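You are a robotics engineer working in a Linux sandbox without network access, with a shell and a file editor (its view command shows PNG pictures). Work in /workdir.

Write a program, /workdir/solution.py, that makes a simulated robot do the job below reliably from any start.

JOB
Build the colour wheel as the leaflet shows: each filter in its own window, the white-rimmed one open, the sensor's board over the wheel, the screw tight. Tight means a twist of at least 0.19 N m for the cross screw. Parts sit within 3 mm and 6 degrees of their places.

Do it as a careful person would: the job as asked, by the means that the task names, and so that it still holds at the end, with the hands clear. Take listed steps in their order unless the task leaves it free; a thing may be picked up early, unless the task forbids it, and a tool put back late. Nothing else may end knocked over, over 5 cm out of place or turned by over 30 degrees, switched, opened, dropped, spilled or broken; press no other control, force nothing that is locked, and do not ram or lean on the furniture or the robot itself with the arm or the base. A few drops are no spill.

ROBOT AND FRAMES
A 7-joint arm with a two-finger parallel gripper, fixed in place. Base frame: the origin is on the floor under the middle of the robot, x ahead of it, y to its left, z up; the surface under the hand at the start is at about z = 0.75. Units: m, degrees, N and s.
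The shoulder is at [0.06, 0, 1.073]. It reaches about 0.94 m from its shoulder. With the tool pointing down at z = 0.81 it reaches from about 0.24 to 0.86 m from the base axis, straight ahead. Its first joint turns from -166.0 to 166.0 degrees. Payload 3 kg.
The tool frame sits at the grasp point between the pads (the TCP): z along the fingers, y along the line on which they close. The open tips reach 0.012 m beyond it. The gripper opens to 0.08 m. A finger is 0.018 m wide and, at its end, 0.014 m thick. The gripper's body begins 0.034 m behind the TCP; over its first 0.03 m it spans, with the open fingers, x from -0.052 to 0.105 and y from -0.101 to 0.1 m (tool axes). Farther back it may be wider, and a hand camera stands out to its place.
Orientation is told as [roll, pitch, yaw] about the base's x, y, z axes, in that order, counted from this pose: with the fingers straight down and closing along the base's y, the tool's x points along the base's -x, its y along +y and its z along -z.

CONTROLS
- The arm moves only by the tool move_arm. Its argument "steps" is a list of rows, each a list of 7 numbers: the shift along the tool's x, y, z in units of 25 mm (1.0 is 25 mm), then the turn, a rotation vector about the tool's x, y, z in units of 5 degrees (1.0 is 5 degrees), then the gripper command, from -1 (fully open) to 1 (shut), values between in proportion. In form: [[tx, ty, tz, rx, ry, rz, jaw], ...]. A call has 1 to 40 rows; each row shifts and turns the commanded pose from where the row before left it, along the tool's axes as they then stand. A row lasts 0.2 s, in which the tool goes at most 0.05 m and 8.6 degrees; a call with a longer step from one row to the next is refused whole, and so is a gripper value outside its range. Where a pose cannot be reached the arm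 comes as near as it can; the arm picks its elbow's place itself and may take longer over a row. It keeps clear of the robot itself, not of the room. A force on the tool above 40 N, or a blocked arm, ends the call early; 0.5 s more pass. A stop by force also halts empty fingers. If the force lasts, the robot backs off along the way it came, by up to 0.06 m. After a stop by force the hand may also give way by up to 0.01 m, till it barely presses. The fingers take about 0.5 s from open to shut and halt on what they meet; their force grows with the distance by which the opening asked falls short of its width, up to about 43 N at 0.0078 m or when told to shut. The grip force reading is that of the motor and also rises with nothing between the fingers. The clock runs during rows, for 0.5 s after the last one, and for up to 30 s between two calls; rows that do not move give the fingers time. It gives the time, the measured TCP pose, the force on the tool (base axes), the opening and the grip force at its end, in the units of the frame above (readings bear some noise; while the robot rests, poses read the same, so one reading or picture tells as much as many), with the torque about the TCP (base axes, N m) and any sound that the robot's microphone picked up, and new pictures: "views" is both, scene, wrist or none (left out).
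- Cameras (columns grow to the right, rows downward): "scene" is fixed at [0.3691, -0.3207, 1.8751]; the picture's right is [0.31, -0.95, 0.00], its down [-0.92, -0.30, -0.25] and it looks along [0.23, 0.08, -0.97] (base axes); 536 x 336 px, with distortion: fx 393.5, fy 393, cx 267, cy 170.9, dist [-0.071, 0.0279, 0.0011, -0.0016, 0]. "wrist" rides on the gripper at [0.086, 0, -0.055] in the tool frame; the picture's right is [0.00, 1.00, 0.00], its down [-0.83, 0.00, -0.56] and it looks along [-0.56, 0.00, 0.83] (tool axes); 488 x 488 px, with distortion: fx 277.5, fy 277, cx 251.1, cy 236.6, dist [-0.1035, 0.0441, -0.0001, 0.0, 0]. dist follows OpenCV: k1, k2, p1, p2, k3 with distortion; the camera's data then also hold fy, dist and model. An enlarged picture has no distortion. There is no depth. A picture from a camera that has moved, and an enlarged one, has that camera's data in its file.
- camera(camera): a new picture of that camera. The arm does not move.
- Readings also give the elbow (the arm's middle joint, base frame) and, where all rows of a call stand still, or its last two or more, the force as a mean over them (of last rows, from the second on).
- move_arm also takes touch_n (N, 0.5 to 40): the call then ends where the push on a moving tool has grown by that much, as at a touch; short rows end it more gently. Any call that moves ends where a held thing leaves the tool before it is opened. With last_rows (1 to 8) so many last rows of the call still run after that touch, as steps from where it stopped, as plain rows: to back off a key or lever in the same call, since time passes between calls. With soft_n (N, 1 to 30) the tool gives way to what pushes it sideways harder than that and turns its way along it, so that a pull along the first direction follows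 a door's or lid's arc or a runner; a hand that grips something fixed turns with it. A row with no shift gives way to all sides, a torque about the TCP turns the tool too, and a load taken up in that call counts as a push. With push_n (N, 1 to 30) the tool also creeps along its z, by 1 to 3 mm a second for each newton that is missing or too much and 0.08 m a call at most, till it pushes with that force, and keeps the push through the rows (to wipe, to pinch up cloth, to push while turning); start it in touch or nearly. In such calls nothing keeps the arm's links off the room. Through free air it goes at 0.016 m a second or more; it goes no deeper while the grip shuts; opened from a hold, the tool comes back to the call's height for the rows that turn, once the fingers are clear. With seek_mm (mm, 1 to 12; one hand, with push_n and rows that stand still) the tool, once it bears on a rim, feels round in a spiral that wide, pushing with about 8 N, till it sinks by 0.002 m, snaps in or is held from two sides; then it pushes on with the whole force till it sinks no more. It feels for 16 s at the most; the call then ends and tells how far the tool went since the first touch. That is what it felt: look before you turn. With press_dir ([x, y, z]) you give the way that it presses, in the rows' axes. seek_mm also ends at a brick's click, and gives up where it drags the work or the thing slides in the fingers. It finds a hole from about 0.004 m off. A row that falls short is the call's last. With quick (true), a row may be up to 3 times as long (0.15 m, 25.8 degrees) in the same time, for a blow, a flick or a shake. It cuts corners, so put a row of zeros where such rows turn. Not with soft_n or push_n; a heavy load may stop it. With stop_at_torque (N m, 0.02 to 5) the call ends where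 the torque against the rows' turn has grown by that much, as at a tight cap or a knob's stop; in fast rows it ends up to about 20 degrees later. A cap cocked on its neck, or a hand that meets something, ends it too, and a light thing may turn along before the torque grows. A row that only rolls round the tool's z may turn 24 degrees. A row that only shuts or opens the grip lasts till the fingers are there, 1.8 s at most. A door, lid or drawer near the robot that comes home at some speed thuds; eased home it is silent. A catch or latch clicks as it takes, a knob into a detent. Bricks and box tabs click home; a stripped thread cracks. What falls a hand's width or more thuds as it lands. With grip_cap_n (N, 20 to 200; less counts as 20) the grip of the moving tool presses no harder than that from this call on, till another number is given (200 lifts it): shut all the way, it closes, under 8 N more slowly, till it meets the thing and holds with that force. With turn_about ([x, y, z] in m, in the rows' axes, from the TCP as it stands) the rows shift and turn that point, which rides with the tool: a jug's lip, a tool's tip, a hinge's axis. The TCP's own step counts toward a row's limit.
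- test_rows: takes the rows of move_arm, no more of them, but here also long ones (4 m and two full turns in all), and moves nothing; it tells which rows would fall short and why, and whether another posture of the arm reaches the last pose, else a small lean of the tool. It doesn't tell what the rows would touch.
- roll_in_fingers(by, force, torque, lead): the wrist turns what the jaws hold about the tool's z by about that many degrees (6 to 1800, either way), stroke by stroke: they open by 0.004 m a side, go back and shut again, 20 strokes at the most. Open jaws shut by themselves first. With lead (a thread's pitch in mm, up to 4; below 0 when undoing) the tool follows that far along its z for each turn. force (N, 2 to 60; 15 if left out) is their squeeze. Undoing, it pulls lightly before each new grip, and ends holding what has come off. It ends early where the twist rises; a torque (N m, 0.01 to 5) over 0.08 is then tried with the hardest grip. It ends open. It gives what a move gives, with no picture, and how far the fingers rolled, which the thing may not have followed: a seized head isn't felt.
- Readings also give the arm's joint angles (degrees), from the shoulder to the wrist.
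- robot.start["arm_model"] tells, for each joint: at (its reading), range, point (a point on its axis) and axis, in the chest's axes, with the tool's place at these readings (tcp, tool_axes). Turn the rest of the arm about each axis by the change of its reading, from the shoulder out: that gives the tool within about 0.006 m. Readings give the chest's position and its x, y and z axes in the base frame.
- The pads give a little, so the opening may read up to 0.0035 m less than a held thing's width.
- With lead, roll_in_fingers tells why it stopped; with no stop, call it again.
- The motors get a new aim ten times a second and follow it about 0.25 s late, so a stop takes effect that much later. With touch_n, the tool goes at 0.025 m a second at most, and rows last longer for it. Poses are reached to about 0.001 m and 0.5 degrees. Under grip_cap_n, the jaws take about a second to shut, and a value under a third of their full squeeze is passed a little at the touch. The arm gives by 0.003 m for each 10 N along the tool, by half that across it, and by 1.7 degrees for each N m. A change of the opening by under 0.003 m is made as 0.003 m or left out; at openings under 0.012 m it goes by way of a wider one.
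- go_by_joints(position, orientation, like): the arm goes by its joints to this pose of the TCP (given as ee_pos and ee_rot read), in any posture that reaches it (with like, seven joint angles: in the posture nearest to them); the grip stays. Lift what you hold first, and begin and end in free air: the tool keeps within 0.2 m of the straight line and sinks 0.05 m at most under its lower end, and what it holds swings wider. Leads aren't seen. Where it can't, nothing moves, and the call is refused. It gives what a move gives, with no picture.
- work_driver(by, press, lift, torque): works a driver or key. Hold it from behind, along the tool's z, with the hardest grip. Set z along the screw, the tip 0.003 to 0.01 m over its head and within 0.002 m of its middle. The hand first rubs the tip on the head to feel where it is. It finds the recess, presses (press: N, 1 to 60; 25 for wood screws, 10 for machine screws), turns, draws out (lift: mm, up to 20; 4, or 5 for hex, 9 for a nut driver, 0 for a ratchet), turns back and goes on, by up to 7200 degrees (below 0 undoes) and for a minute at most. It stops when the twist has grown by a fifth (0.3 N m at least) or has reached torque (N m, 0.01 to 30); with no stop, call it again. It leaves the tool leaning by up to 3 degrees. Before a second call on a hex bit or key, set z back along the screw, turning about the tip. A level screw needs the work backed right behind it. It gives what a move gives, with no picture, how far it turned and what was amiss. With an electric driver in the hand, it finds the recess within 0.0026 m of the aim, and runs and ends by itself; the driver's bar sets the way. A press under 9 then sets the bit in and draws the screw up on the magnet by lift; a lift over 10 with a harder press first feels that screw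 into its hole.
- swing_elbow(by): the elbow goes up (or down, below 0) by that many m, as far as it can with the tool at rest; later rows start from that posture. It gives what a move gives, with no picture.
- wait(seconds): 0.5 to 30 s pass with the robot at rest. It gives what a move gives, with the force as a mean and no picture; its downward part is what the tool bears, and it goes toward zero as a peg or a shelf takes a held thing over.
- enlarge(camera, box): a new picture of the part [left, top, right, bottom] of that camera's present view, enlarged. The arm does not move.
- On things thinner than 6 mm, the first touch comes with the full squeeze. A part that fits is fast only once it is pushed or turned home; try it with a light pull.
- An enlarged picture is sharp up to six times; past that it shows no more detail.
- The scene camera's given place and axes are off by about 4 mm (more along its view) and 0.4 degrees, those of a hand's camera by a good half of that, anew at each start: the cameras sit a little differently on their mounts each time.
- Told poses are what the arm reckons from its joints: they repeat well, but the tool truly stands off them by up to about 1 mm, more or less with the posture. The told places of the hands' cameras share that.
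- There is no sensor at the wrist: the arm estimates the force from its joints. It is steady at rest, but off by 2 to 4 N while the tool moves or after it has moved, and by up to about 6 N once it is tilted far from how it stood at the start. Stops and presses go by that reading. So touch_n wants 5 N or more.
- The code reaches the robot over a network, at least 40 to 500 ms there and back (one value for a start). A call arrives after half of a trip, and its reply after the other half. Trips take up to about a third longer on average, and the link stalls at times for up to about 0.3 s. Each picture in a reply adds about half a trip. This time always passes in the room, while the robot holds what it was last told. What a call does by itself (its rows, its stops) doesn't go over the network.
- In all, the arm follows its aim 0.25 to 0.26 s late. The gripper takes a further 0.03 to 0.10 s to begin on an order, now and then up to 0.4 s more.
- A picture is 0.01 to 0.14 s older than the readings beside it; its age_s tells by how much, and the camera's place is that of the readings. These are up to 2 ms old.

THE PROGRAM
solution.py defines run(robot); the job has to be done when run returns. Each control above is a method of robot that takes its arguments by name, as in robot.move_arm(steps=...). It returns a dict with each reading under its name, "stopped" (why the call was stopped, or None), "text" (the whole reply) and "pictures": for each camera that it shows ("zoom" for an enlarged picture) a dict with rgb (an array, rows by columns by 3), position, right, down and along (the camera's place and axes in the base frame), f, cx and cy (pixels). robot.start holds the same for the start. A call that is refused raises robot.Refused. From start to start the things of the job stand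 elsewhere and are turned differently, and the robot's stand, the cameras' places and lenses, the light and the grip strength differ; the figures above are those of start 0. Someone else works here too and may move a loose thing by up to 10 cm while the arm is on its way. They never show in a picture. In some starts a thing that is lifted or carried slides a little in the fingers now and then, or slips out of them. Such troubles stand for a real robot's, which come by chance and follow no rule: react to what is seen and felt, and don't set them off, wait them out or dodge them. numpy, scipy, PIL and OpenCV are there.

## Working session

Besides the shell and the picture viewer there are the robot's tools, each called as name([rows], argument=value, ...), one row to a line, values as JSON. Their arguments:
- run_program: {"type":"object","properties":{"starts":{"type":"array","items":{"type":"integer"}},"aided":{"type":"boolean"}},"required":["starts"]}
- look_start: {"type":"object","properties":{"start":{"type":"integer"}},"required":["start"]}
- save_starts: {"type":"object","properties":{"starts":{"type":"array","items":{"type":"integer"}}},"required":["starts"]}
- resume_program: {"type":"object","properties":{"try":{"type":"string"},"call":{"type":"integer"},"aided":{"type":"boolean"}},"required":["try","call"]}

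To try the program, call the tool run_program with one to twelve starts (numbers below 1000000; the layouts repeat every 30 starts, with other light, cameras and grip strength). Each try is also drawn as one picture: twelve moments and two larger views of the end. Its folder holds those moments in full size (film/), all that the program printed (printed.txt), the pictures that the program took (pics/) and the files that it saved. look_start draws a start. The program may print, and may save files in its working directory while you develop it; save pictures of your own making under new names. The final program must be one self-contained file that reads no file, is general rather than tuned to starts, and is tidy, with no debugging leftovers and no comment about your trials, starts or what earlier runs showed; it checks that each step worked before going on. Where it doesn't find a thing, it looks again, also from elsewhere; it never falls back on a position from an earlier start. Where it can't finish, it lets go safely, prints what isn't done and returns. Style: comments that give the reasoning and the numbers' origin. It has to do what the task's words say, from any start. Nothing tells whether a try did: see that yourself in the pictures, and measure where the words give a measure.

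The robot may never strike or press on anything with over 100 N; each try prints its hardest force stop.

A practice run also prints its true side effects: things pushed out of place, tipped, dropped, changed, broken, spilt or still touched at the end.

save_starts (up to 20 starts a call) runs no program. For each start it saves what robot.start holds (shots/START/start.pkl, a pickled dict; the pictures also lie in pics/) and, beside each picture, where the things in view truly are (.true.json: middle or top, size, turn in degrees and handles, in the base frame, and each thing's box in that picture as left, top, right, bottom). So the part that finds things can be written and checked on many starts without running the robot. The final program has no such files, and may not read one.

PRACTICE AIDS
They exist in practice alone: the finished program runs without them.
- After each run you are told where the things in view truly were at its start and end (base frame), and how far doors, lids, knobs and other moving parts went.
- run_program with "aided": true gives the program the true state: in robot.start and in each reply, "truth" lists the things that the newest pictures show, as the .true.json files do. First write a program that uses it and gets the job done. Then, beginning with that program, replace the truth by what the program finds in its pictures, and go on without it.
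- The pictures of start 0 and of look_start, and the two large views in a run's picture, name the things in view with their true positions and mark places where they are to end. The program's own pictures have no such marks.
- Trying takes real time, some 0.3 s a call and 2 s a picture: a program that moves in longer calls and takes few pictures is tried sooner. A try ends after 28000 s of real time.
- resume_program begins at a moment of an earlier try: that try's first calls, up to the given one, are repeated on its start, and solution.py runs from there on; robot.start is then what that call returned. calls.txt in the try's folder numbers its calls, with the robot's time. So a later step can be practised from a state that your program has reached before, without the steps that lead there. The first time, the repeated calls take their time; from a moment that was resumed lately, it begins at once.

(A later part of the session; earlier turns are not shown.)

```bash
cd /workdir && ls && wc -l src/* && cat build.py && cat src/10_geometry.py src/20_shape.py src/30_things.py
```

```text
build.py
pics
runs
shots
solution.py
src
start0
tmp
   80 src/10_geometry.py
  160 src/20_shape.py
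  188 src/30_things.py
  203 src/40_vision.py
  236 src/50_hand.py
  181 src/60_survey.py
  219 src/70_room.py
  272 src/80_job.py
  211 src/90_job.py
 1750 total
import sys,glob
s=''.join(open(f).read() for f in sorted(glob.glob('/workdir/src/[0-9]*.py'))).rstrip()+'\n'
for f in sys.argv[1:]: s+='\n\n'+open(f).read()
open('/workdir/solution.py','w').write(s); compile(s,'solution.py','exec')
import functools
import itertools

import cv2
import numpy as np
from scipy import ndimage
from scipy.spatial.transform import Rotation

# ----------------------------------------------------------------------------
# Poses. Lengths are in mm and angles in degrees; a pose is a 4 x 4 matrix.
# ----------------------------------------------------------------------------

UP = np.array([0.0, 0.0, 1.0])


def shift(x=0.0, y=0.0, z=0.0):
    pose = np.eye(4)
    pose[:3, 3] = x, y, z
    return pose


def turn(x=0.0, y=0.0, z=0.0):
    """The pose that turns by a rotation vector."""
    pose = np.eye(4)
    pose[:3, :3] = cv2.Rodrigues(np.radians([float(x), float(y), float(z)]))[0]
    return pose


def nudge(six):
    return shift(*six[:3]) @ turn(*six[3:])


def inv(pose):
    out = np.eye(4)
    out[:3, :3] = pose[:3, :3].T
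    out[:3, 3] = -pose[:3, :3].T @ pose[:3, 3]
    return out


def as_six(pose):
    """Shift and rotation vector of a pose: the inverse of nudge."""
    return np.r_[pose[:3, 3], Rotation.from_matrix(pose[:3, :3]).as_rotvec(degrees=True)]


def carry(pose, points):
    return np.asarray(points, float) @ pose[:3, :3].T + pose[:3, 3]


def unit(v):
    return v / np.maximum(np.linalg.norm(v, axis=-1, keepdims=True), 1e-9)


def length(v):
    return float(np.linalg.norm(v))


def wrap(angle, period=360.0):
    return (angle + period / 2) % period - period / 2


def bearing(v):
    return float(np.degrees(np.arctan2(v[1], v[0])))


def heading(angle):
    return np.array([np.cos(np.radians(angle)), np.sin(np.radians(angle)), 0.0])


def yaw_of(pose):
    return bearing(pose[:3, 0])


def tilt_of(pose):
    return float(np.degrees(np.arccos(np.clip(pose[2, 2], -1, 1))))


def upright(x, y, z, yaw=0.0):
    return shift(x, y, z) @ turn(z=yaw)


# ----------------------------------------------------------------------------
# Shapes: the edges that a thing shows to a camera.
# ----------------------------------------------------------------------------

class Shape:
    """Sampled edges of a thing, and the solids that can hide them."""

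    def __init__(self, step):
        self.step = step
        self.points = np.zeros((0, 3))
        self.tangents = np.zeros((0, 3))
        self.rounds = []
        self.prisms = []
        self.flanks = []        # cones and cylinders, whose outline depends on the viewpoint
        self.hulls = []         # the corners of each solid

    def _add(self, points, tangents):
        self.points = np.vstack([self.points, points])
        self.tangents = np.vstack([self.tangents, tangents])
        return self

    def line(self, a, b):
        a, b = np.array(a, float), np.array(b, float)
        n = max(1, int(length(b - a) / self.step))
        along = (np.arange(n)[:, None] + 0.5) / n
        return self._add(a + along * (b - a), np.tile(unit(b - a), (n, 1)))

    def circle(self, r, z, at=(0, 0), arc=(0, 360)):
        a = np.linspace(*np.radians(arc), max(14, int(2 * np.pi * r / self.step)), endpoint=False)
        return self._add(np.c_[at[0] + r * np.cos(a), at[1] + r * np.sin(a), z + 0 * a],
                         np.c_[-np.sin(a), np.cos(a), 0 * a])

    def loop(self, corners, z):
        for a, b in zip(corners, np.roll(corners, -1, axis=0)):
            self.line([*a, z], [*b, z])
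        return self

    def cylinder(self, r, z0, z1, at=(0, 0), bores=(), top=True, foot=True, flare=0.0):
        """An upright cylinder, wider at its top by the flare. A bore is a radius and a place."""
        at = np.array(at, float)
        self.rounds.append((at, min(r, r + flare), bores, z0, z1))
        self.flanks.append((at, r, flare / (z1 - z0), z0, z1))
        self.hulls.append(np.array([[*(at + radius * heading(a)[:2]), z] for a in range(0, 360, 20)
                                    for radius, z in ((r, z0), (r + flare, z1))]))
        if top:
            self.circle(r + flare, z1, at)
        if foot:
            self.circle(r, z0, at)
        return self

    def prism(self, corners, z0, z1, top=True, foot=True, sides=True):
        """A convex outline, given anticlockwise, drawn up from z0 to z1."""
        corners = np.array(corners, float)
        side = unit(np.roll(corners, -1, axis=0) - corners)
        normals = np.c_[side[:, 1], -side[:, 0]]
        self.prisms.append((normals, (normals * corners).sum(1), z0, z1))
        self.hulls.append(np.array([[*corner, z] for corner in corners for z in (z0, z1)]))
        if top:
            self.loop(corners, z1)
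        if foot:
            self.loop(corners, z0)
        for corner in corners if sides else []:
            self.line([*corner, z0], [*corner, z1])
        return self

    def bounds(self):
        """The corners of a box round all the solids."""
        corners = np.vstack(self.hulls)
        return np.array(list(itertools.product(*zip(corners.min(0), corners.max(0)))))

    def hides(self, points, eye, skin=0.08):
        """Which points lie behind a solid, as seen from the eye.

        The solids are shrunk by the skin, so that no edge hides itself.
        """
        ray = unit(eye - points)
        ray = np.where(np.abs(ray) < 1e-6, 1e-6, ray)
        hidden = np.zeros(len(points), bool)

        def between(z0, z1):
            t = (np.array([[z0 + skin], [z1 - skin]]) - points[:, 2]) / ray[:, 2]
            return np.maximum(t.min(0), 0), t.max(0)

        def within(at, r):
            d, v = points[:, :2] - at, ray[:, :2]
            a, b = (v * v).sum(1), (d * v).sum(1)
            root = np.sqrt(np.maximum(b * b - a * ((d * d).sum(1) - r * r), 0))
            return (-b - root) / a, (-b + root) / a

        for at, r, bores, z0, z1 in self.rounds:
            (near, far), (enter, leave) = between(z0, z1), within(at, r - skin)
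            near, far = np.maximum(near, enter), np.minimum(far, leave)
            hit = near < far
            for bore, middle in bores:
                enter, leave = within(middle, bore + skin)
                hit &= (near < enter) | (far > leave)
            hidden |= hit
        for normals, offsets, z0, z1 in self.prisms:
            near, far = between(z0, z1)
            rate = ray[:, :2] @ normals.T
            t = (offsets - skin - points[:, :2] @ normals.T) / np.where(rate == 0, 1e-9, rate)
            hidden |= (np.maximum(near, np.where(rate < 0, t, -np.inf).max(1))
                       < np.minimum(far, np.where(rate >= 0, t, np.inf).min(1)))
        return hidden

    def edges(self, eye):
        """All edge points and tangents, with the flanks of the cylinders."""
        points, tangents = [self.points], [self.tangents]
        for at, r, slope, z0, z1 in self.flanks:
            d = eye[:2] - at
            cos = (r + slope * (eye[2] - z0)) / max(length(d), 1e-6)
            n = max(1, int(1.5 * (z1 - z0) / self.step))
            up = (z1 - z0) * (np.arange(n)[:, None] + 0.5) / n
            for side in (-1, 1) if abs(cos) < 1 else ():
                out = heading(bearing(d) + side * np.degrees(np.arccos(cos)))
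                points.append([*at, z0] + r * out + up * (UP + slope * out))
                tangents.append(np.tile(unit(UP + slope * out), (n, 1)))
        return np.vstack(points), np.vstack(tangents)

    def distance(self, points):
        """How far each point is from the solids, at least; below zero inside them."""
        xy, z = points[:, :2], points[:, 2]
        solids = [(np.hypot(*(xy - at).T) - r, z0, z1) for at, r, _, z0, z1 in self.rounds]
        solids += [((normals @ xy.T - offsets[:, None]).max(0), z0, z1)
                   for normals, offsets, z0, z1 in self.prisms]
        return np.min([np.maximum(aside, np.maximum(z0 - z, z - z1))
                       for aside, z0, z1 in solids], axis=0)


def rectangle(x0, x1, y0, y1, cut=0.0):
    """Corners of a rectangle, anticlockwise, with its corners cut off if asked."""
    if not cut:
        return [(x0, y0), (x1, y0), (x1, y1), (x0, y1)]
    return [(x0 + cut, y0), (x1 - cut, y0), (x1, y0 + cut), (x1, y1 - cut),
            (x1 - cut, y1), (x0 + cut, y1), (x0, y1 - cut), (x0, y0 + cut)]


def ring(r, z, at=(0, 0)):
    """Twelve points on a level circle."""
    return np.array([r * heading(a) + [*at, z] for a in range(15, 360, 30)])


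def boxes_shape(boxes):
    shape = Shape(5.0)
    for x, y, z in boxes:
        shape.prism(rectangle(*x, *y), *z, top=False, sides=False)
    return shape


def boxes_cloud(boxes, spacing):
    """Points on the boxes' faces."""
    clouds = []
    for ranges in boxes:
        ticks = [np.linspace(a, b, int((b - a) / spacing) + 2) for a, b in ranges]
        points = np.stack(np.meshgrid(*ticks), -1).reshape(-1, 3)
        clouds.append(points[((points == points[0]) | (points == points[-1])).any(1)])
    return np.vstack(clouds)


# ----------------------------------------------------------------------------
# The things of the job. Their sizes were measured with the hand camera. Each
# has its origin under its middle, on the face that it stands on.
# ----------------------------------------------------------------------------

TABLE = 750.0

# The stand's frame: origin on the table under the shaft, x to the right and y
# to the back as in the leaflet's view from above.
PLATE_TOP, FLAT_TOP, SHAFT_TOP, PIN_TOP = 45.0, 71.0, 82.0, 53.0
PLATE = rectangle(-80, 130, -78, 78, 8)
PINS = [(85, -14), (85, -2), (87, 34), (119, 66)]
WINDOW_CIRCLE = 50.0
# Anticlockwise from the white-rimmed window, as the leaflet has them.
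COLOURS = ["red", "orange", "yellow", "green", "teal", "blue", "purple", "pink"]


def window(k):
    """Middle of the wheel's k-th window; the white-rimmed one, 0, faces the shaft's flat."""
    return WINDOW_CIRCLE * heading(-90 + 40 * k)[:2]


def stand_shape():
    shape = Shape(2.5).prism(PLATE, PLATE_TOP - 3, PLATE_TOP, sides=False)
    shape.step = 1.2
    shape.circle(12, PLATE_TOP, window(0))
    for at in [(120, -67), (-70, -67), (-70, 67), (55, 67)]:
        shape.cylinder(4.2, PLATE_TOP, PLATE_TOP + 1.8, at, foot=False)
    for at in PINS:
        shape.cylinder(1.52, PLATE_TOP, PIN_TOP - 0.7, at)
    shape.cylinder(6.9, PLATE_TOP, FLAT_TOP, top=False, foot=False)
    shape.cylinder(4.15, FLAT_TOP, SHAFT_TOP - 0.4, foot=False).circle(2.7, SHAFT_TOP)
    return shape


def wheel_shape():
    bores = [(12.3, window(k)) for k in range(9)]
    shape = Shape(2.0).cylinder(69, 0, 4, bores=bores).circle(17.05, 4.1, window(0))
    for r, at in bores:
        shape.circle(r, 3.1, at).circle(r, 1.0, at)
    shape.step = 1.0
    shape.cylinder(14, 4.6, 14.5).cylinder(13.5, 14.5, 15, foot=False)
    return shape.circle(7.3, 15, arc=(-45, 225)).line([-4.5, -5.4, 15], [4.5, -5.4, 15])


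def spacer_shape():
    shape = Shape(0.9).cylinder(12, 0.5, 11.5, bores=[(7.8, (0, 0))])
    shape.cylinder(11.5, 11.5, 12, bores=[(8.3, (0, 0))], foot=False)
    return shape.circle(8.3, 12).circle(7.3, 11).circle(7.3, 1)


def fan_shape():
    shape = Shape(1.2).prism(rectangle(-20.5, 20.5, -20.5, 20.5, 2), 0, 15, foot=True)
    for at in rectangle(-16, 16, -16, 16):
        shape.circle(2.1, 15, at)
    return shape.circle(17.3, 15).circle(7, 14.5)


def sensor_shape():
    """The origin is between its two pin holes; the board overhangs towards -x."""
    shape = Shape(0.9).prism(rectangle(-9, 9, -12, 12, 2), 0, 10.4, top=False, foot=True)
    shape.prism(rectangle(-8.85, 8.85, -11.9, 11.9), 10.4, 21.8, top=False, foot=True)
    shape.prism(rectangle(-18.25, 8.95, -12, 12), 21.8, 23.6, foot=True)
    shape.prism(rectangle(0, 6.05, -8, 8), 23.6, 27.9, foot=True)
    return shape.prism(rectangle(-17.6, -12.65, -3, 3), 23.6, 25, foot=True)


def driver_shape():
    """The origin is its tip. The handle's six-sided middle has no outline of fixed width."""
    shape = Shape(1.0).cylinder(1, 0, 5, flare=2, top=False, foot=False)
    shape.cylinder(3, 5, 88, top=False, foot=False).cylinder(12.3, 91, 110, flare=-1.2, top=False)
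    shape.prism(ring(15, 0)[:, :2], 125, 177, top=False, foot=False, sides=False)
    return shape.cylinder(12.6, 185, 189.3, flare=-1.1, foot=False)


def box(x, y, z):
    return Shape(3.0).prism(rectangle(-x / 2, x / 2, -y / 2, y / 2), 0, z, foot=True)


STAND = stand_shape()
# The board with its two tabs, and the space between it and the plate.
FOOT = (Shape(3.0).prism(rectangle(-90, 140, -85, 85), 0, 10).prism(PLATE, 10, PLATE_TOP - 3)
        .prism(rectangle(-112, 162, -12, 12), 0, 6))
HOLDER = Shape(1.5).prism(rectangle(-26, 26, -20, 20, 2), 0, 16, sides=False).circle(2.85, 16)
BLOCK = box(105, 70, 70).circle(5.3, 70)
BLOCK_WITH_DRIVER = box(105, 70, 70).cylinder(14, 95, 196)
BIN = box(260, 170, 110)
LEAFLET = Shape(5.0).prism(rectangle(-210, 210, 0, 323), -30, 0, foot=False, sides=False)
LEAFLET_SLOPE = shift(z=2) @ turn(x=60)


def hsv(rgb):
    """Hue in degrees, saturation and value from 0 to 1."""
    rgb = np.asarray(rgb, np.float32) / 255
    out = cv2.cvtColor(rgb.reshape(1, -1, 3), cv2.COLOR_RGB2HSV).reshape(rgb.shape)
    return out[..., 0], out[..., 1], out[..., 2]


def coloured(middle, spread, least, most=1.0):
    """A test for a range of hue and of saturation."""
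    return lambda hue, saturation, value: ((np.abs(wrap(hue - middle)) < spread) & (value > 0.06)
                                           & (saturation > least) & (saturation <= most))


def is_pale(hue, saturation, value):
    # Glare makes the green table pale too, so greenish things must be nearly grey.
    return (saturation < np.where(np.abs(hue - 155) < 45, 0.17, 0.33)) & (value > 0.2)


def is_dark(hue, saturation, value):
    return (value < 0.15) | ((value < 0.45) & (saturation < 0.3))


is_table = coloured(155, 35, 0.2)
is_wood = coloured(26, 16, 0.35)
is_brass = coloured(45, 18, 0.35)
is_board = coloured(140, 35, 0.25)
FILTER_TESTS = {"red": coloured(1, 12, 0.64), "orange": coloured(27, 13, 0.5),
                "yellow": coloured(54, 14, 0.5), "green": coloured(125, 20, 0.45),
                "teal": coloured(180, 17, 0.55), "blue": coloured(227, 20, 0.5),
                "purple": coloured(275, 22, 0.45), "pink": coloured(333, 22, 0.25, 0.66)}


class Part:
    """A part: how it looks, where it is gripped and where it goes.

    paint: points on it, each group with the test that its colour passes.
    width, tips: it is gripped across this width (along its y), with the
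        fingertips this high above its foot.
    seat: its place in the stand's frame.
    entry, clear: how far above the seat it can first catch on something, and
        from where on it is free to move sideways.
    period: the turn after which it fits again; 0 if it is round.
    faces: the turn after which it can be gripped again; 0 if it is round there.
    """

    def __init__(self, name, shape, paint, width, tips, seat, entry, clear, period=0, faces=0):
        self.name, self.shape, self.paint = name, shape, paint
        self.width, self.tips, self.period, self.faces = width, tips, period, faces
        self.seat, self.entry, self.clear = shift(*seat), entry, clear
        self.turns = [turn(z=yaw) for yaw in range(0, 360, period or 10)]
        self.corners = np.vstack(shape.hulls)
        self.cloud = boxes_cloud([shape.bounds[[0, -1]].T], 10)
        self.height = self.corners[:, 2].max()
        self.radius = np.hypot(*self.corners[:, :2].T).max()
        self.middle = UP * self.height / 2
        self.extent = np.hypot(self.radius, self.height / 2)
        # The diameter of a disc as large as the part looks from some 20 degrees aside.
        area = cv2.contourArea(cv2.convexHull(self.corners[:, :2].astype(np.float32)))
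        self.size = np.sqrt(4 / np.pi * (area + 0.35 * self.height * np.sqrt(area)))


SPACER = Part("shaft spacer", spacer_shape(), [(ring(10, 12), is_pale)],
              width=24, tips=2.5, seat=(0, 0, PLATE_TOP), entry=26, clear=37)
WHEEL = Part("wheel disc", wheel_shape(),
             [(ring(30, 4), is_dark), (ring(15, 4, window(0)), is_pale)],
             width=28, tips=6, seat=(0, 0, 57), entry=14, clear=25, period=360)
FILTER_SHAPE = Shape(0.9).cylinder(14, 6, 15.5).cylinder(12, 1.2, 6, top=False).circle(11.15, 16)
FILTER_SKIN = np.vstack([ring(7, 15.6), ring(12.5, 16), ring(13, 12)])
FILTERS = {colour: Part(colour + " filter", FILTER_SHAPE, [(FILTER_SKIN, FILTER_TESTS[colour])],
                        width=28, tips=7.5, seat=(*window(k + 1), 55), entry=6, clear=17)
           for k, colour in enumerate(COLOURS)}
DISC = Part("retaining disc",
            Shape(1.2).cylinder(38.5, 0, 1.5).cylinder(12, 1.7, 11)
            .cylinder(11.5, 11, 11.5, foot=False).circle(4.45, 11.5),
            [(ring(27, 1.5), is_pale), (ring(8, 11.5), is_brass)],
            width=24, tips=3.5, seat=(0, 0, 72), entry=10, clear=10)
SCREW = Part("cross screw",
             Shape(0.4).cylinder(5.5, 13.9, 16.8).cylinder(3, 1.2, 13.9, top=False).circle(4.4, 18),
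             [(ring(3.8, 18), is_pale)],
             width=11, tips=12, seat=(0, 0, 75), entry=7, clear=9)
FAN = Part("cooling fan", fan_shape(), [(ring(19, 15), is_dark), (ring(4, 15), is_pale)],
           width=41, tips=3.5, seat=(103, 50, PLATE_TOP), entry=8, clear=8, period=90, faces=90)
SENSOR = Part("home sensor", sensor_shape(),
              [(ring(1.5, 28, (3, 0)), is_pale), (ring(2.5, 23.6, (-9, 0)), is_board)],
              width=24, tips=8, seat=(85, -8, PLATE_TOP), entry=8, clear=8, period=360, faces=90)
# It stands square in its block, with two of its handle's flats along the block.
DRIVER = Part("screwdriver", driver_shape(), [(ring(8, 190), is_wood)],
              width=28, tips=155, seat=(0, 0, 6), entry=64, clear=64, faces=60)
# The holes in which the screwdriver stands by itself: what they are in, their bottom and mouth.
SOCKETS = {BLOCK: ("tool block", 6.0, 70.0), HOLDER: ("screw holder", 8.0, 16.0)}
# The leaflet's steps 2 to 8.
PARTS = [SPACER, WHEEL,
         *(FILTERS[colour] for colour in ("green", "yellow", "orange", "red")),
         *(FILTERS[colour] for colour in ("pink", "purple", "blue", "teal")),
         DISC, SCREW, FAN, SENSOR]
```

```bash
cd /workdir && cat src/40_vision.py src/50_hand.py
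```

```text
# ----------------------------------------------------------------------------
# Pictures, and fitting shapes to them.
# ----------------------------------------------------------------------------

def told_pose(picture):
    """The camera's pose as told: x right, y down, z along the view."""
    pose = shift(*(1000 * np.asarray(picture["position"])))
    u, _, vt = np.linalg.svd(np.c_[picture["right"], picture["down"], picture["along"]])
    pose[:3, :3] = u @ vt
    return pose


class View:
    """An enlarged picture (these have no distortion) with its camera."""

    def __init__(self, picture, correction):
        self.told = told_pose(picture)
        self.pose = self.told @ correction
        self.f = picture["f"]
        self.centre = np.array([picture["cx"], picture["cy"]])
        self.rgb = np.asarray(picture["rgb"], np.uint8)
        self.size = np.array(self.rgb.shape[1::-1])
        # The root lifts edges among dark things to the weight of bright ones.
        self.tone = 16 * np.sqrt(self.rgb.astype(np.float32) + 8)
        self.blockers = []          # (shape, pose) of what stands in the way
        self.open = np.pad(np.ones(self.size[::-1] - 4, bool), 2)   # pixels that show the room
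        self._blurred = {}

    @property
    def eye(self):
        return self.pose[:3, 3]

    def project(self, points):
        local = carry(inv(self.pose), points)
        return self.centre + self.f * local[..., :2] / np.maximum(local[..., 2:], 1.0)

    def on_plane(self, pixels, z):
        flat = (np.asarray(pixels, float) - self.centre) / self.f
        ray = flat @ self.pose[:3, :2].T + self.pose[:3, 2]
        return self.eye + ray * (z - self.eye[2]) / np.minimum(ray[..., 2:], -1e-3)

    def scale(self, point):
        """Pixels per mm at a point."""
        return self.f / max(1.0, (point - self.eye) @ self.pose[:3, 2])

    def blurred(self, sigma):
        sigma = round(sigma, 1)
        if sigma not in self._blurred:
            self._blurred[sigma] = cv2.GaussianBlur(self.tone, (0, 0), sigma)
        return self._blurred[sigma]

    def shows(self, points, border=4):
        pixels = self.project(points)
        seen = ((pixels > border) & (pixels < self.size - 1 - border)).all(1)
        for shape, pose in self.blockers:
            back = inv(pose)
            seen &= ~shape.hides(carry(back, points), carry(back, self.eye), skin=-0.4)
        return seen

    def outline(self, shape, pose):
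        """Visible edge points in the shape's frame, their pixels and the normals there."""
        eye = carry(inv(pose), self.eye)
        points, tangents = shape.edges(eye)
        keep = ~shape.hides(points, eye) & self.shows(carry(pose, points))
        points, tangents = points[keep], tangents[keep]
        pixels = self.project(carry(pose, points))
        along = self.project(carry(pose, points + 0.05 * tangents)) - pixels
        # An edge seen end on has no direction in the picture.
        keep = np.linalg.norm(along, axis=1) > 0.0125 * self.scale(pose[:3, 3])
        along = unit(along[keep])
        return points[keep], pixels[keep], np.c_[-along[:, 1], along[:, 0]]

    def silhouette(self, shape, pose):
        mask = np.zeros(self.open.shape, np.uint8)
        for corners in shape.hulls:
            pixels = self.project(carry(pose, corners)).clip(-9000, 9000)
            cv2.fillConvexPoly(mask, cv2.convexHull((8 * pixels).astype(np.int32)), 1, shift=3)
        return mask.view(bool)

    def colour(self, points, glossy):
        """Median colour at those of the points that are in view, or None.

        Glare bleaches glossy things, so only the most saturated fifth of their points counts.
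        """
        points = points[self.shows(points)]
        if len(points) < 3:
            return None
        colours = sample(cv2.blur(self.rgb, (3, 3)), self.project(points)[None])[0]
        saturation = hsv(colours)[1]
        return np.median(colours[saturation >= np.percentile(saturation, 80 * glossy)], axis=0)


def sample(image, pixels):
    pixels = pixels.astype(np.float32)
    return cv2.remap(image, pixels[..., 0], pixels[..., 1], cv2.INTER_LINEAR,
                     borderMode=cv2.BORDER_REPLICATE)


def find_edges(view, pixels, normals, reach):
    """Offset of the best edge along each normal (pixels) and its weight, 0 to 1."""
    sigma = max(0.8, reach / 6)
    step = sigma / 2
    offsets = step * np.arange(-int(reach / step) - 3, int(reach / step) + 4)
    line = pixels[:, None] + offsets[None, :, None] * normals[:, None]
    aside = 1.3 * sigma * np.c_[normals[:, 1], -normals[:, 0]][:, None]
    profile = sum(sample(view.blurred(sigma), line + k * aside) for k in (-1, 0, 1)) / 3
    slope = np.sqrt(((profile[:, 4:] - profile[:, :-4]) ** 2).mean(2))
    before, here, after, offsets = slope[:, :-2], slope[:, 1:-1], slope[:, 2:], offsets[3:-3]
    peak = (here >= before) & (here > after)
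    best = (peak * np.sqrt(here) * np.exp(-(offsets / reach) ** 2)).argmax(1)
    a, b, c, peak = (v[np.arange(len(best)), best] for v in (before, here, after, peak))
    fine = np.clip(0.5 * (a - c) / np.minimum(a - 2 * b + c, -1e-6), -1, 1)
    # Grain makes steps of up to about 2 tone values; real edges make 5 and more.
    return offsets[best] + step * fine, peak * np.clip((b - 1.5) / 5, 0, 1)


def fit(views, shape, pose, slack, reach=2.0, pivot=(0, 0, 0), level=False):
    """Draw a shape onto the edges in the views, from up to `reach` mm off.

    `slack` tells how far the pose may plausibly move in each of its own six
    directions, or with `level` in the room's (mm and degrees, turning about the
    pivot; 0 holds it).
    Gives the pose and the share of the visible outline that was found.
    """
    slack = np.array(slack, float)
    free = slack > 0
    moved = np.zeros(6)
    finest = 1.6 / max(view.scale(carry(pose, pivot)) for view in views)
    share = 0.0
    for mm in [reach] + list(np.geomspace(max(reach, finest), finest, 6)) + [finest]:
        rows, gaps, weights, spans = [], [], [], []
        for view in views:
            points, pixels, normals = view.outline(shape, pose)
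            if len(points) < 8:
                continue
            span = max(2.0, mm * view.scale(carry(pose, pivot)))
            gap, weight = find_edges(view, pixels, normals, span)
            to_camera = inv(view.pose) @ pose
            local = carry(to_camera, points)
            pull = np.c_[normals, -(normals * local[:, :2]).sum(1) / local[:, 2]]
            pull = pull * view.f / local[:, 2:] @ to_camera[:3, :3]
            rows.append(np.c_[pull, np.radians(np.cross(points - pivot, pull))])
            gaps.append(gap)
            weights.append(weight)
            spans.append(np.full(len(gap), span))
        if not rows:
            return pose, 0.0
        rows, gaps, weights, spans = (np.concatenate(v) for v in (rows, gaps, weights, spans))
        axes = np.kron(np.eye(2), pose[:3, :3].T if level else np.eye(3))
        rows = rows @ axes
        change = np.zeros(6)
        for _ in range(3):
            rest = gaps - rows @ change
            weight = weights / (1 + (rest / (0.3 * spans)) ** 2) / (0.5 * spans) ** 2
            a = rows[:, free]
            change[free] = np.linalg.solve(
                a.T @ (a * weight[:, None]) + np.diag(slack[free] ** -2.0),
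                a.T @ (weight * gaps) - moved[free] / slack[free] ** 2)
        moved += change
        pose = pose @ shift(*pivot) @ nudge(axes @ change) @ inv(shift(*pivot))
        share = float(np.mean(np.minimum(1, 2 * weights) * (np.abs(gaps - rows @ change) < 1.2)))
    return pose, share


def best_fit(views, shape, guesses, *settings, **named):
    return max((fit(views, shape, guess, *settings, **named) for guess in guesses),
               key=lambda item: item[1], default=(None, 0.0))


def search(view, shape, poses, offsets, step, count=3):
    """Try the poses at all the offsets, which lie `step` mm apart, and give the best.

    A pose scores by how well the picture's edges run along the shape's own.
    """
    sigma = max(0.8, 0.5 * step * view.scale(poses[0][:3, 3]))
    dx, dy = (cv2.Sobel(view.blurred(sigma), cv2.CV_32F, *order) * sigma / 8
              for order in ((1, 0), (0, 1)))
    # Edge directions as doubled angles, so that dark to light equals light to dark.
    strength = (dx * dx + dy * dy).mean(2)
    field = np.dstack([(dx * dx - dy * dy).mean(2), 2 * (dx * dy).mean(2)])
    field /= ((strength + 16) ** 0.8)[..., None]
    scored = []
    for pose in poses:
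        points, _, normals = view.outline(shape, pose)
        if len(points) < 20:
            continue
        some = np.linspace(0, len(points) - 1, min(len(points), 200)).astype(int)
        (nx, ny), points = normals[some].T, carry(pose, points[some])
        met = sample(field, view.project(points + offsets[:, None]).clip(-9, 9999))
        score = (met[..., 0] * (nx * nx - ny * ny) + met[..., 1] * 2 * nx * ny).mean(1)
        for _ in range(min(count, len(offsets))):
            best = score.argmax()
            scored.append((score[best], shift(*offsets[best]) @ pose))
            score[np.linalg.norm(offsets - offsets[best], axis=1) < 2.5 * step] = -9
    return [pose for _, pose in sorted(scored, key=lambda item: -item[0])[:count]]


def grid(span, step, axes=np.eye(3)[:2]):
    """Offsets of up to `span` along each of the axes."""
    ticks = step * np.arange(-int(span / step), int(span / step) + 1)
    return np.array(list(itertools.product(ticks, repeat=len(axes)))) @ axes


# ----------------------------------------------------------------------------
# The arm and its camera.
# ----------------------------------------------------------------------------

FINGERS_DOWN = np.diag([-1.0, 1.0, -1.0, 1.0])
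TIP = 11.8              # the fingertips reach this far beyond the TCP
HEEL = -5.7             # and the pads begin here
PAD = 9.0               # half of a finger's width
PADS = UP * (TIP + HEEL) / 2      # between the pads' middles
FULL_GAP = 80.0
STICTION = np.array([0.4, 0.4, 0.4, 0.2, 0.2, 0.2])
TWIST_LIMIT = 140.0     # the last joint turns 166 degrees each way, and the elbow uses up some
# The hand camera in the tool's frame as the robot tells it; calibration corrects it.
TOLD_MOUNT = shift(85.6, 0, -53.75) @ turn(y=-34.22) @ turn(z=90)


class Trouble(Exception):
    """A step has not worked; the message says what was seen or felt."""


def tool_pose(point, yaw, lean=0.0):
    """The camera faces along `yaw`; a lean swings the fingers on in that direction."""
    return shift(*point) @ turn(z=yaw) @ turn(y=-lean) @ FINGERS_DOWN


def lean_of(pose):
    return float(np.degrees(np.arctan2(-pose[2, 0], -pose[2, 2])))


def about_pads(x=0.0, y=0.0, z=0.0):
    return shift(*PADS) @ turn(x, y, z) @ shift(*-PADS)


def swing_of(pose):
    """The shortest turn (a rotation vector) from straight down to the tool's z."""
    axis = np.cross(-UP, pose[:3, 2])
    return unit(axis) * np.degrees(np.arctan2(length(axis), -pose[2, 2]))


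def finger_boxes(gap):
    """x, y and z ranges in the tool's frame: the pads, and the fingers that splay behind them."""
    return [(x, sorted(side * (gap / 2 + np.array(y))), z) for side in (-1, 1)
            for x, y, z in [((-PAD, PAD), (0, 14.5), (HEEL, TIP)), ((-10, 10), (8, 21), (-16, HEEL)),
                            ((-11, 11), (14, 27), (-28, -16)), ((-11, 11), (8, 27), (-38, -28))]]


PALM = ((-21, 21), (-102, 102), (-100, -34))
BODY_BOXES = [PALM,
              ((-30, 30), (-100, 100), (-115, -65)),
              ((-52, -25), (-18, 18), (-88, -46)),      # the box opposite the camera
              ((73, 106), (-15, 15), (-86, -49)),       # the camera
              ((30, 73), (-6, 6), (-100, -68))]         # its bracket
ARM_RADIUS = 55.0
# From the wrist joint along the forearm and to its left, where it has a housing and a strut.
FOREARM = np.array([(0, -10), (0, 35), (0, 75), (60, 70), (120, 55), (170, 25), (170, -5),
                    (220, 0), (270, 0), (320, 0)])


def open_pads():
    """The edges of the fully opened pads that face the camera."""
    shape = Shape(0.5)
    end = 9.2       # their corners are rounded, and so seem to end short of the tips
    for side in (-1, 1):
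        inner, outer, heel = side * (FULL_GAP / 2 + np.array([1.5, 9.3, 8.4]))
        for x, z in [(8.9, end), (8.9, HEEL), (-8.9, HEEL)]:
            shape.line([x, inner, z], [x, heel, z])
        shape.line([8.9, outer, end], [8.9, outer, HEEL]).line([3, heel, HEEL], [-8.9, heel, HEEL])
    return shape


class Hand:
    """Moves the tool through poses and takes pictures with its camera."""

    def __init__(self, robot):
        self.robot = robot
        model = robot.start["arm_model"]
        joints = 1000 * np.array(model["point"])
        self.shoulder = joints[0] + 1000 * np.array(robot.start["chest position"])
        self.upper_arm = length(joints[3] - joints[1])
        self.forearm = length(joints[5] - joints[3])
        to_tcp = 1000 * np.array(model["tcp"]) - joints[5]
        self.wrist_back = float(to_tcp @ model["axis"][6])
        self.wrist_aside = float(np.sqrt(to_tcp @ to_tcp - self.wrist_back ** 2))
        # The forearm's axis passes above the elbow joint, by this angle as seen from the wrist.
        self.crank = float(np.arccos(unit(joints[5] - joints[3]) @ model["axis"][4]))
        # The last joint turns against the yaw; this yaw is the middle of its range.
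        self.easy_twist = -float(np.mean(model["range"][6]))
        self.lens = robot.start["pictures"]["wrist"]
        self.correction = np.eye(4)
        # The told places of tool and camera disagree by about 1 mm, the same all
        # over the table. The camera's are taken, as things are found with them.
        self.offset = np.zeros(3)
        self.opening = FULL_GAP
        self.read(robot.start)
        self.offset = (told_pose(self.lens) - self.pose @ TOLD_MOUNT)[:3, 3]
        self.read(robot.start)
        self.restart_aim()

    def read(self, reply):
        self.reply = reply
        self.pose = shift(*(1000 * np.array(reply["ee_pos"]) + self.offset))
        self.pose[:3, :3] = Rotation.from_euler("xyz", reply["ee_rot"], degrees=True).as_matrix()
        self.pose = self.pose @ FINGERS_DOWN
        self.gap = 1000 * reply["finger_gap"]
        self.wound = -reply["joint angles"][6] - self.easy_twist
        self.force = np.array(reply.get("mean force", reply["contact_force"]))
        return reply

    def restart_aim(self):
        """After a stop, rows go on from about where the tool stands."""
        self.aim = self.pose.copy()

    def wrist(self, pose):
        """Where the wrist joint is when the arm stretches out to a tool pose."""
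        back = pose[:3, 3] - self.wrist_back * pose[:3, 2]
        inward = self.shoulder - back
        return back + self.wrist_aside * unit(inward - (inward @ pose[:3, 2]) * pose[:3, 2])

    def spare_reach(self, pose):
        return self.upper_arm + self.forearm - length(self.wrist(pose) - self.shoulder)

    def arm(self, pose):
        """Middles of balls of ARM_RADIUS that fill the wrist and the forearm, elbow up."""
        axis = pose[:3, 2]
        back, wrist = pose[:3, 3] - self.wrist_back * axis, self.wrist(pose)
        for _ in range(3):
            span = length(self.shoulder - wrist)
            inward = (self.shoulder - wrist) / span
            cos = (self.forearm ** 2 + span ** 2 - self.upper_arm ** 2) / (2 * self.forearm * span)
            rise = np.arccos(min(cos, 1.0)) + self.crank
            along = np.cos(rise) * inward + np.sin(rise) * unit(UP - inward[2] * inward)
            wrist = back + self.wrist_aside * unit(along - (along @ axis) * axis)
        left = unit(np.cross(axis, along))
        return np.vstack([back + 45 * axis, back, wrist + FOREARM @ np.array([along, left])])

    def twist(self, pose):
        """About how far the last joint is from the middle of its range at a pose."""
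        yaw = yaw_of(turn(*-swing_of(pose)) @ pose @ FINGERS_DOWN)
        return wrap(yaw - bearing(pose[:3, 3] - self.shoulder) - self.easy_twist)

    def posed(self, point, twist, swing):
        yaw = twist + self.easy_twist + bearing(point - self.shoulder)
        return shift(*point) @ turn(*swing) @ turn(z=yaw) @ FINGERS_DOWN

    def between(self, start, end, spacing=30.0):
        """Poses along the straight line, turning the way that the last joint allows."""
        a, b = (np.r_[p[:3, 3], self.twist(p), swing_of(p)] for p in (start, end))
        a[3] = self.wound + wrap(a[3] - self.wound)
        n = int(max(length(b[:3] - a[:3]) / spacing, length(b[3:] - a[3:]) / 16)) + 1
        path = np.linspace(a, b, n + 1)
        out = path[:, :2] - self.shoulder[:2]
        radii = np.linalg.norm(out, axis=1, keepdims=True)
        # The line is bent outwards where it would pass close by the robot's own column.
        path[:, :2] += unit(out) * np.maximum(0, min(400, radii[0, 0], radii[-1, 0]) - radii)
        return [self.posed(v[:3], v[3], v[4:]) for v in path]

    def rows(self, aims):
        jaw = float(1 - 2 * self.opening / FULL_GAP)
        return [[*map(float, as_six(inv(a) @ b) / [25, 25, 25, 5, 5, 5]), jaw]
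                for a, b in zip(aims, aims[1:])]

    def can_reach(self, goal):
        reply = self.robot.test_rows(steps=self.rows(self.between(self.aim, goal, 80)))
        return not reply.get("would fall short")

    def move(self, poses, pace=45.0, rest=0, **options):
        """Go through the poses, `pace` mm a row at most, then stand for `rest` rows.

        Tells whether the tool went all the way.
        """
        aims = [self.aim]
        for pose in poses:
            start, way = aims[-1], as_six(inv(aims[-1]) @ pose)
            n = int(max(length(way[:3]) / pace, length(way[3:]) / 8.4)) + 1
            aims += [start @ nudge(way * (i + 1) / n) for i in range(n)]
        aims += [aims[-1]] * rest
        for first in range(0, len(aims) - 1, 40):
            part = aims[first:first + 41]
            reply = self.read(self.robot.move_arm(steps=self.rows(part), **options))
            self.aim = nudge(as_six(part[-1]))      # keeps rounding errors from piling up
            if reply["stopped"] or "out of reach" in reply["text"] or "leant on" in reply["text"]:
                self.restart_aim()
                return False
        if rest and poses:
            # Rows are relative, so the robot's aim drifts from the one reckoned here. At rest
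            # the tool is off its aim only by what the joints' friction leaves.
            off = as_six(inv(self.pose) @ self.aim) / 2
            self.aim = self.pose @ nudge(np.clip(off, -STICTION, STICTION))
        return True

    def set_jaw(self, opening, rest=2):
        self.opening = float(np.clip(opening, 0, FULL_GAP))
        self.move([], rest=rest)

    @property
    def mount(self):
        return TOLD_MOUNT @ self.correction

    def look(self, point=None, radius=None):
        """A picture of the ball of that radius round the point, or of all in view."""
        side = self.lens["rgb"].shape[0]
        middle, half = np.full(2, side / 2), side / 2
        if point is not None:
            x, y, z = carry(inv(self.pose @ self.mount), point)
            z = max(z, 20.0)
            r2 = min((x * x + y * y) / z ** 2, 2.0)
            bend = 1 + self.lens["dist"][0] * r2 + self.lens["dist"][1] * r2 ** 2
            # Enlarging more than six times shows no more detail.
            half = np.clip(self.lens["f"] * radius / z * np.sqrt(1 + r2), side / 12, side / 2)
            middle = [self.lens["cx"], self.lens["cy"]] + self.lens["f"] * bend * np.r_[x, y] / z
            middle = np.clip(middle, half, side - half)
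        frame = [float(v) for v in (*(middle - half), *(middle + half))]
        view = View(self.robot.enlarge(camera="wrist", box=frame)["pictures"]["zoom"],
                    self.correction)
        own = boxes_shape(finger_boxes(self.gap) + [((-21, 21), (-102, 102), (-70, -34))])
        view.blockers.append((own, self.tool_in(view)))
        # The margin covers the camera's misplacement, some 3 mm, before it is calibrated.
        view.open &= ~ndimage.binary_dilation(view.silhouette(own, self.tool_in(view)),
                                              iterations=14)
        return view

    def tool_in(self, view):
        """The tool's pose at the time of a picture."""
        return view.pose @ inv(self.mount)

    def calibrate(self):
        """Find where the camera truly sits, from how it sees the open pads."""
        view, pads = self.look(self.pose[:3, 3], 65), open_pads()
        view.blockers.clear()
        guesses = search(view, pads, [self.tool_in(view)], grid(8, 0.8, view.pose[:3, :3].T), 0.8, 6)
        tool, share = best_fit([view], pads, guesses, [3, 3, 3, 0, 0, 0.3], reach=0.8)
        if share > 0.4:
            self.correction = inv(TOLD_MOUNT) @ inv(tool) @ view.pose
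        return share
```

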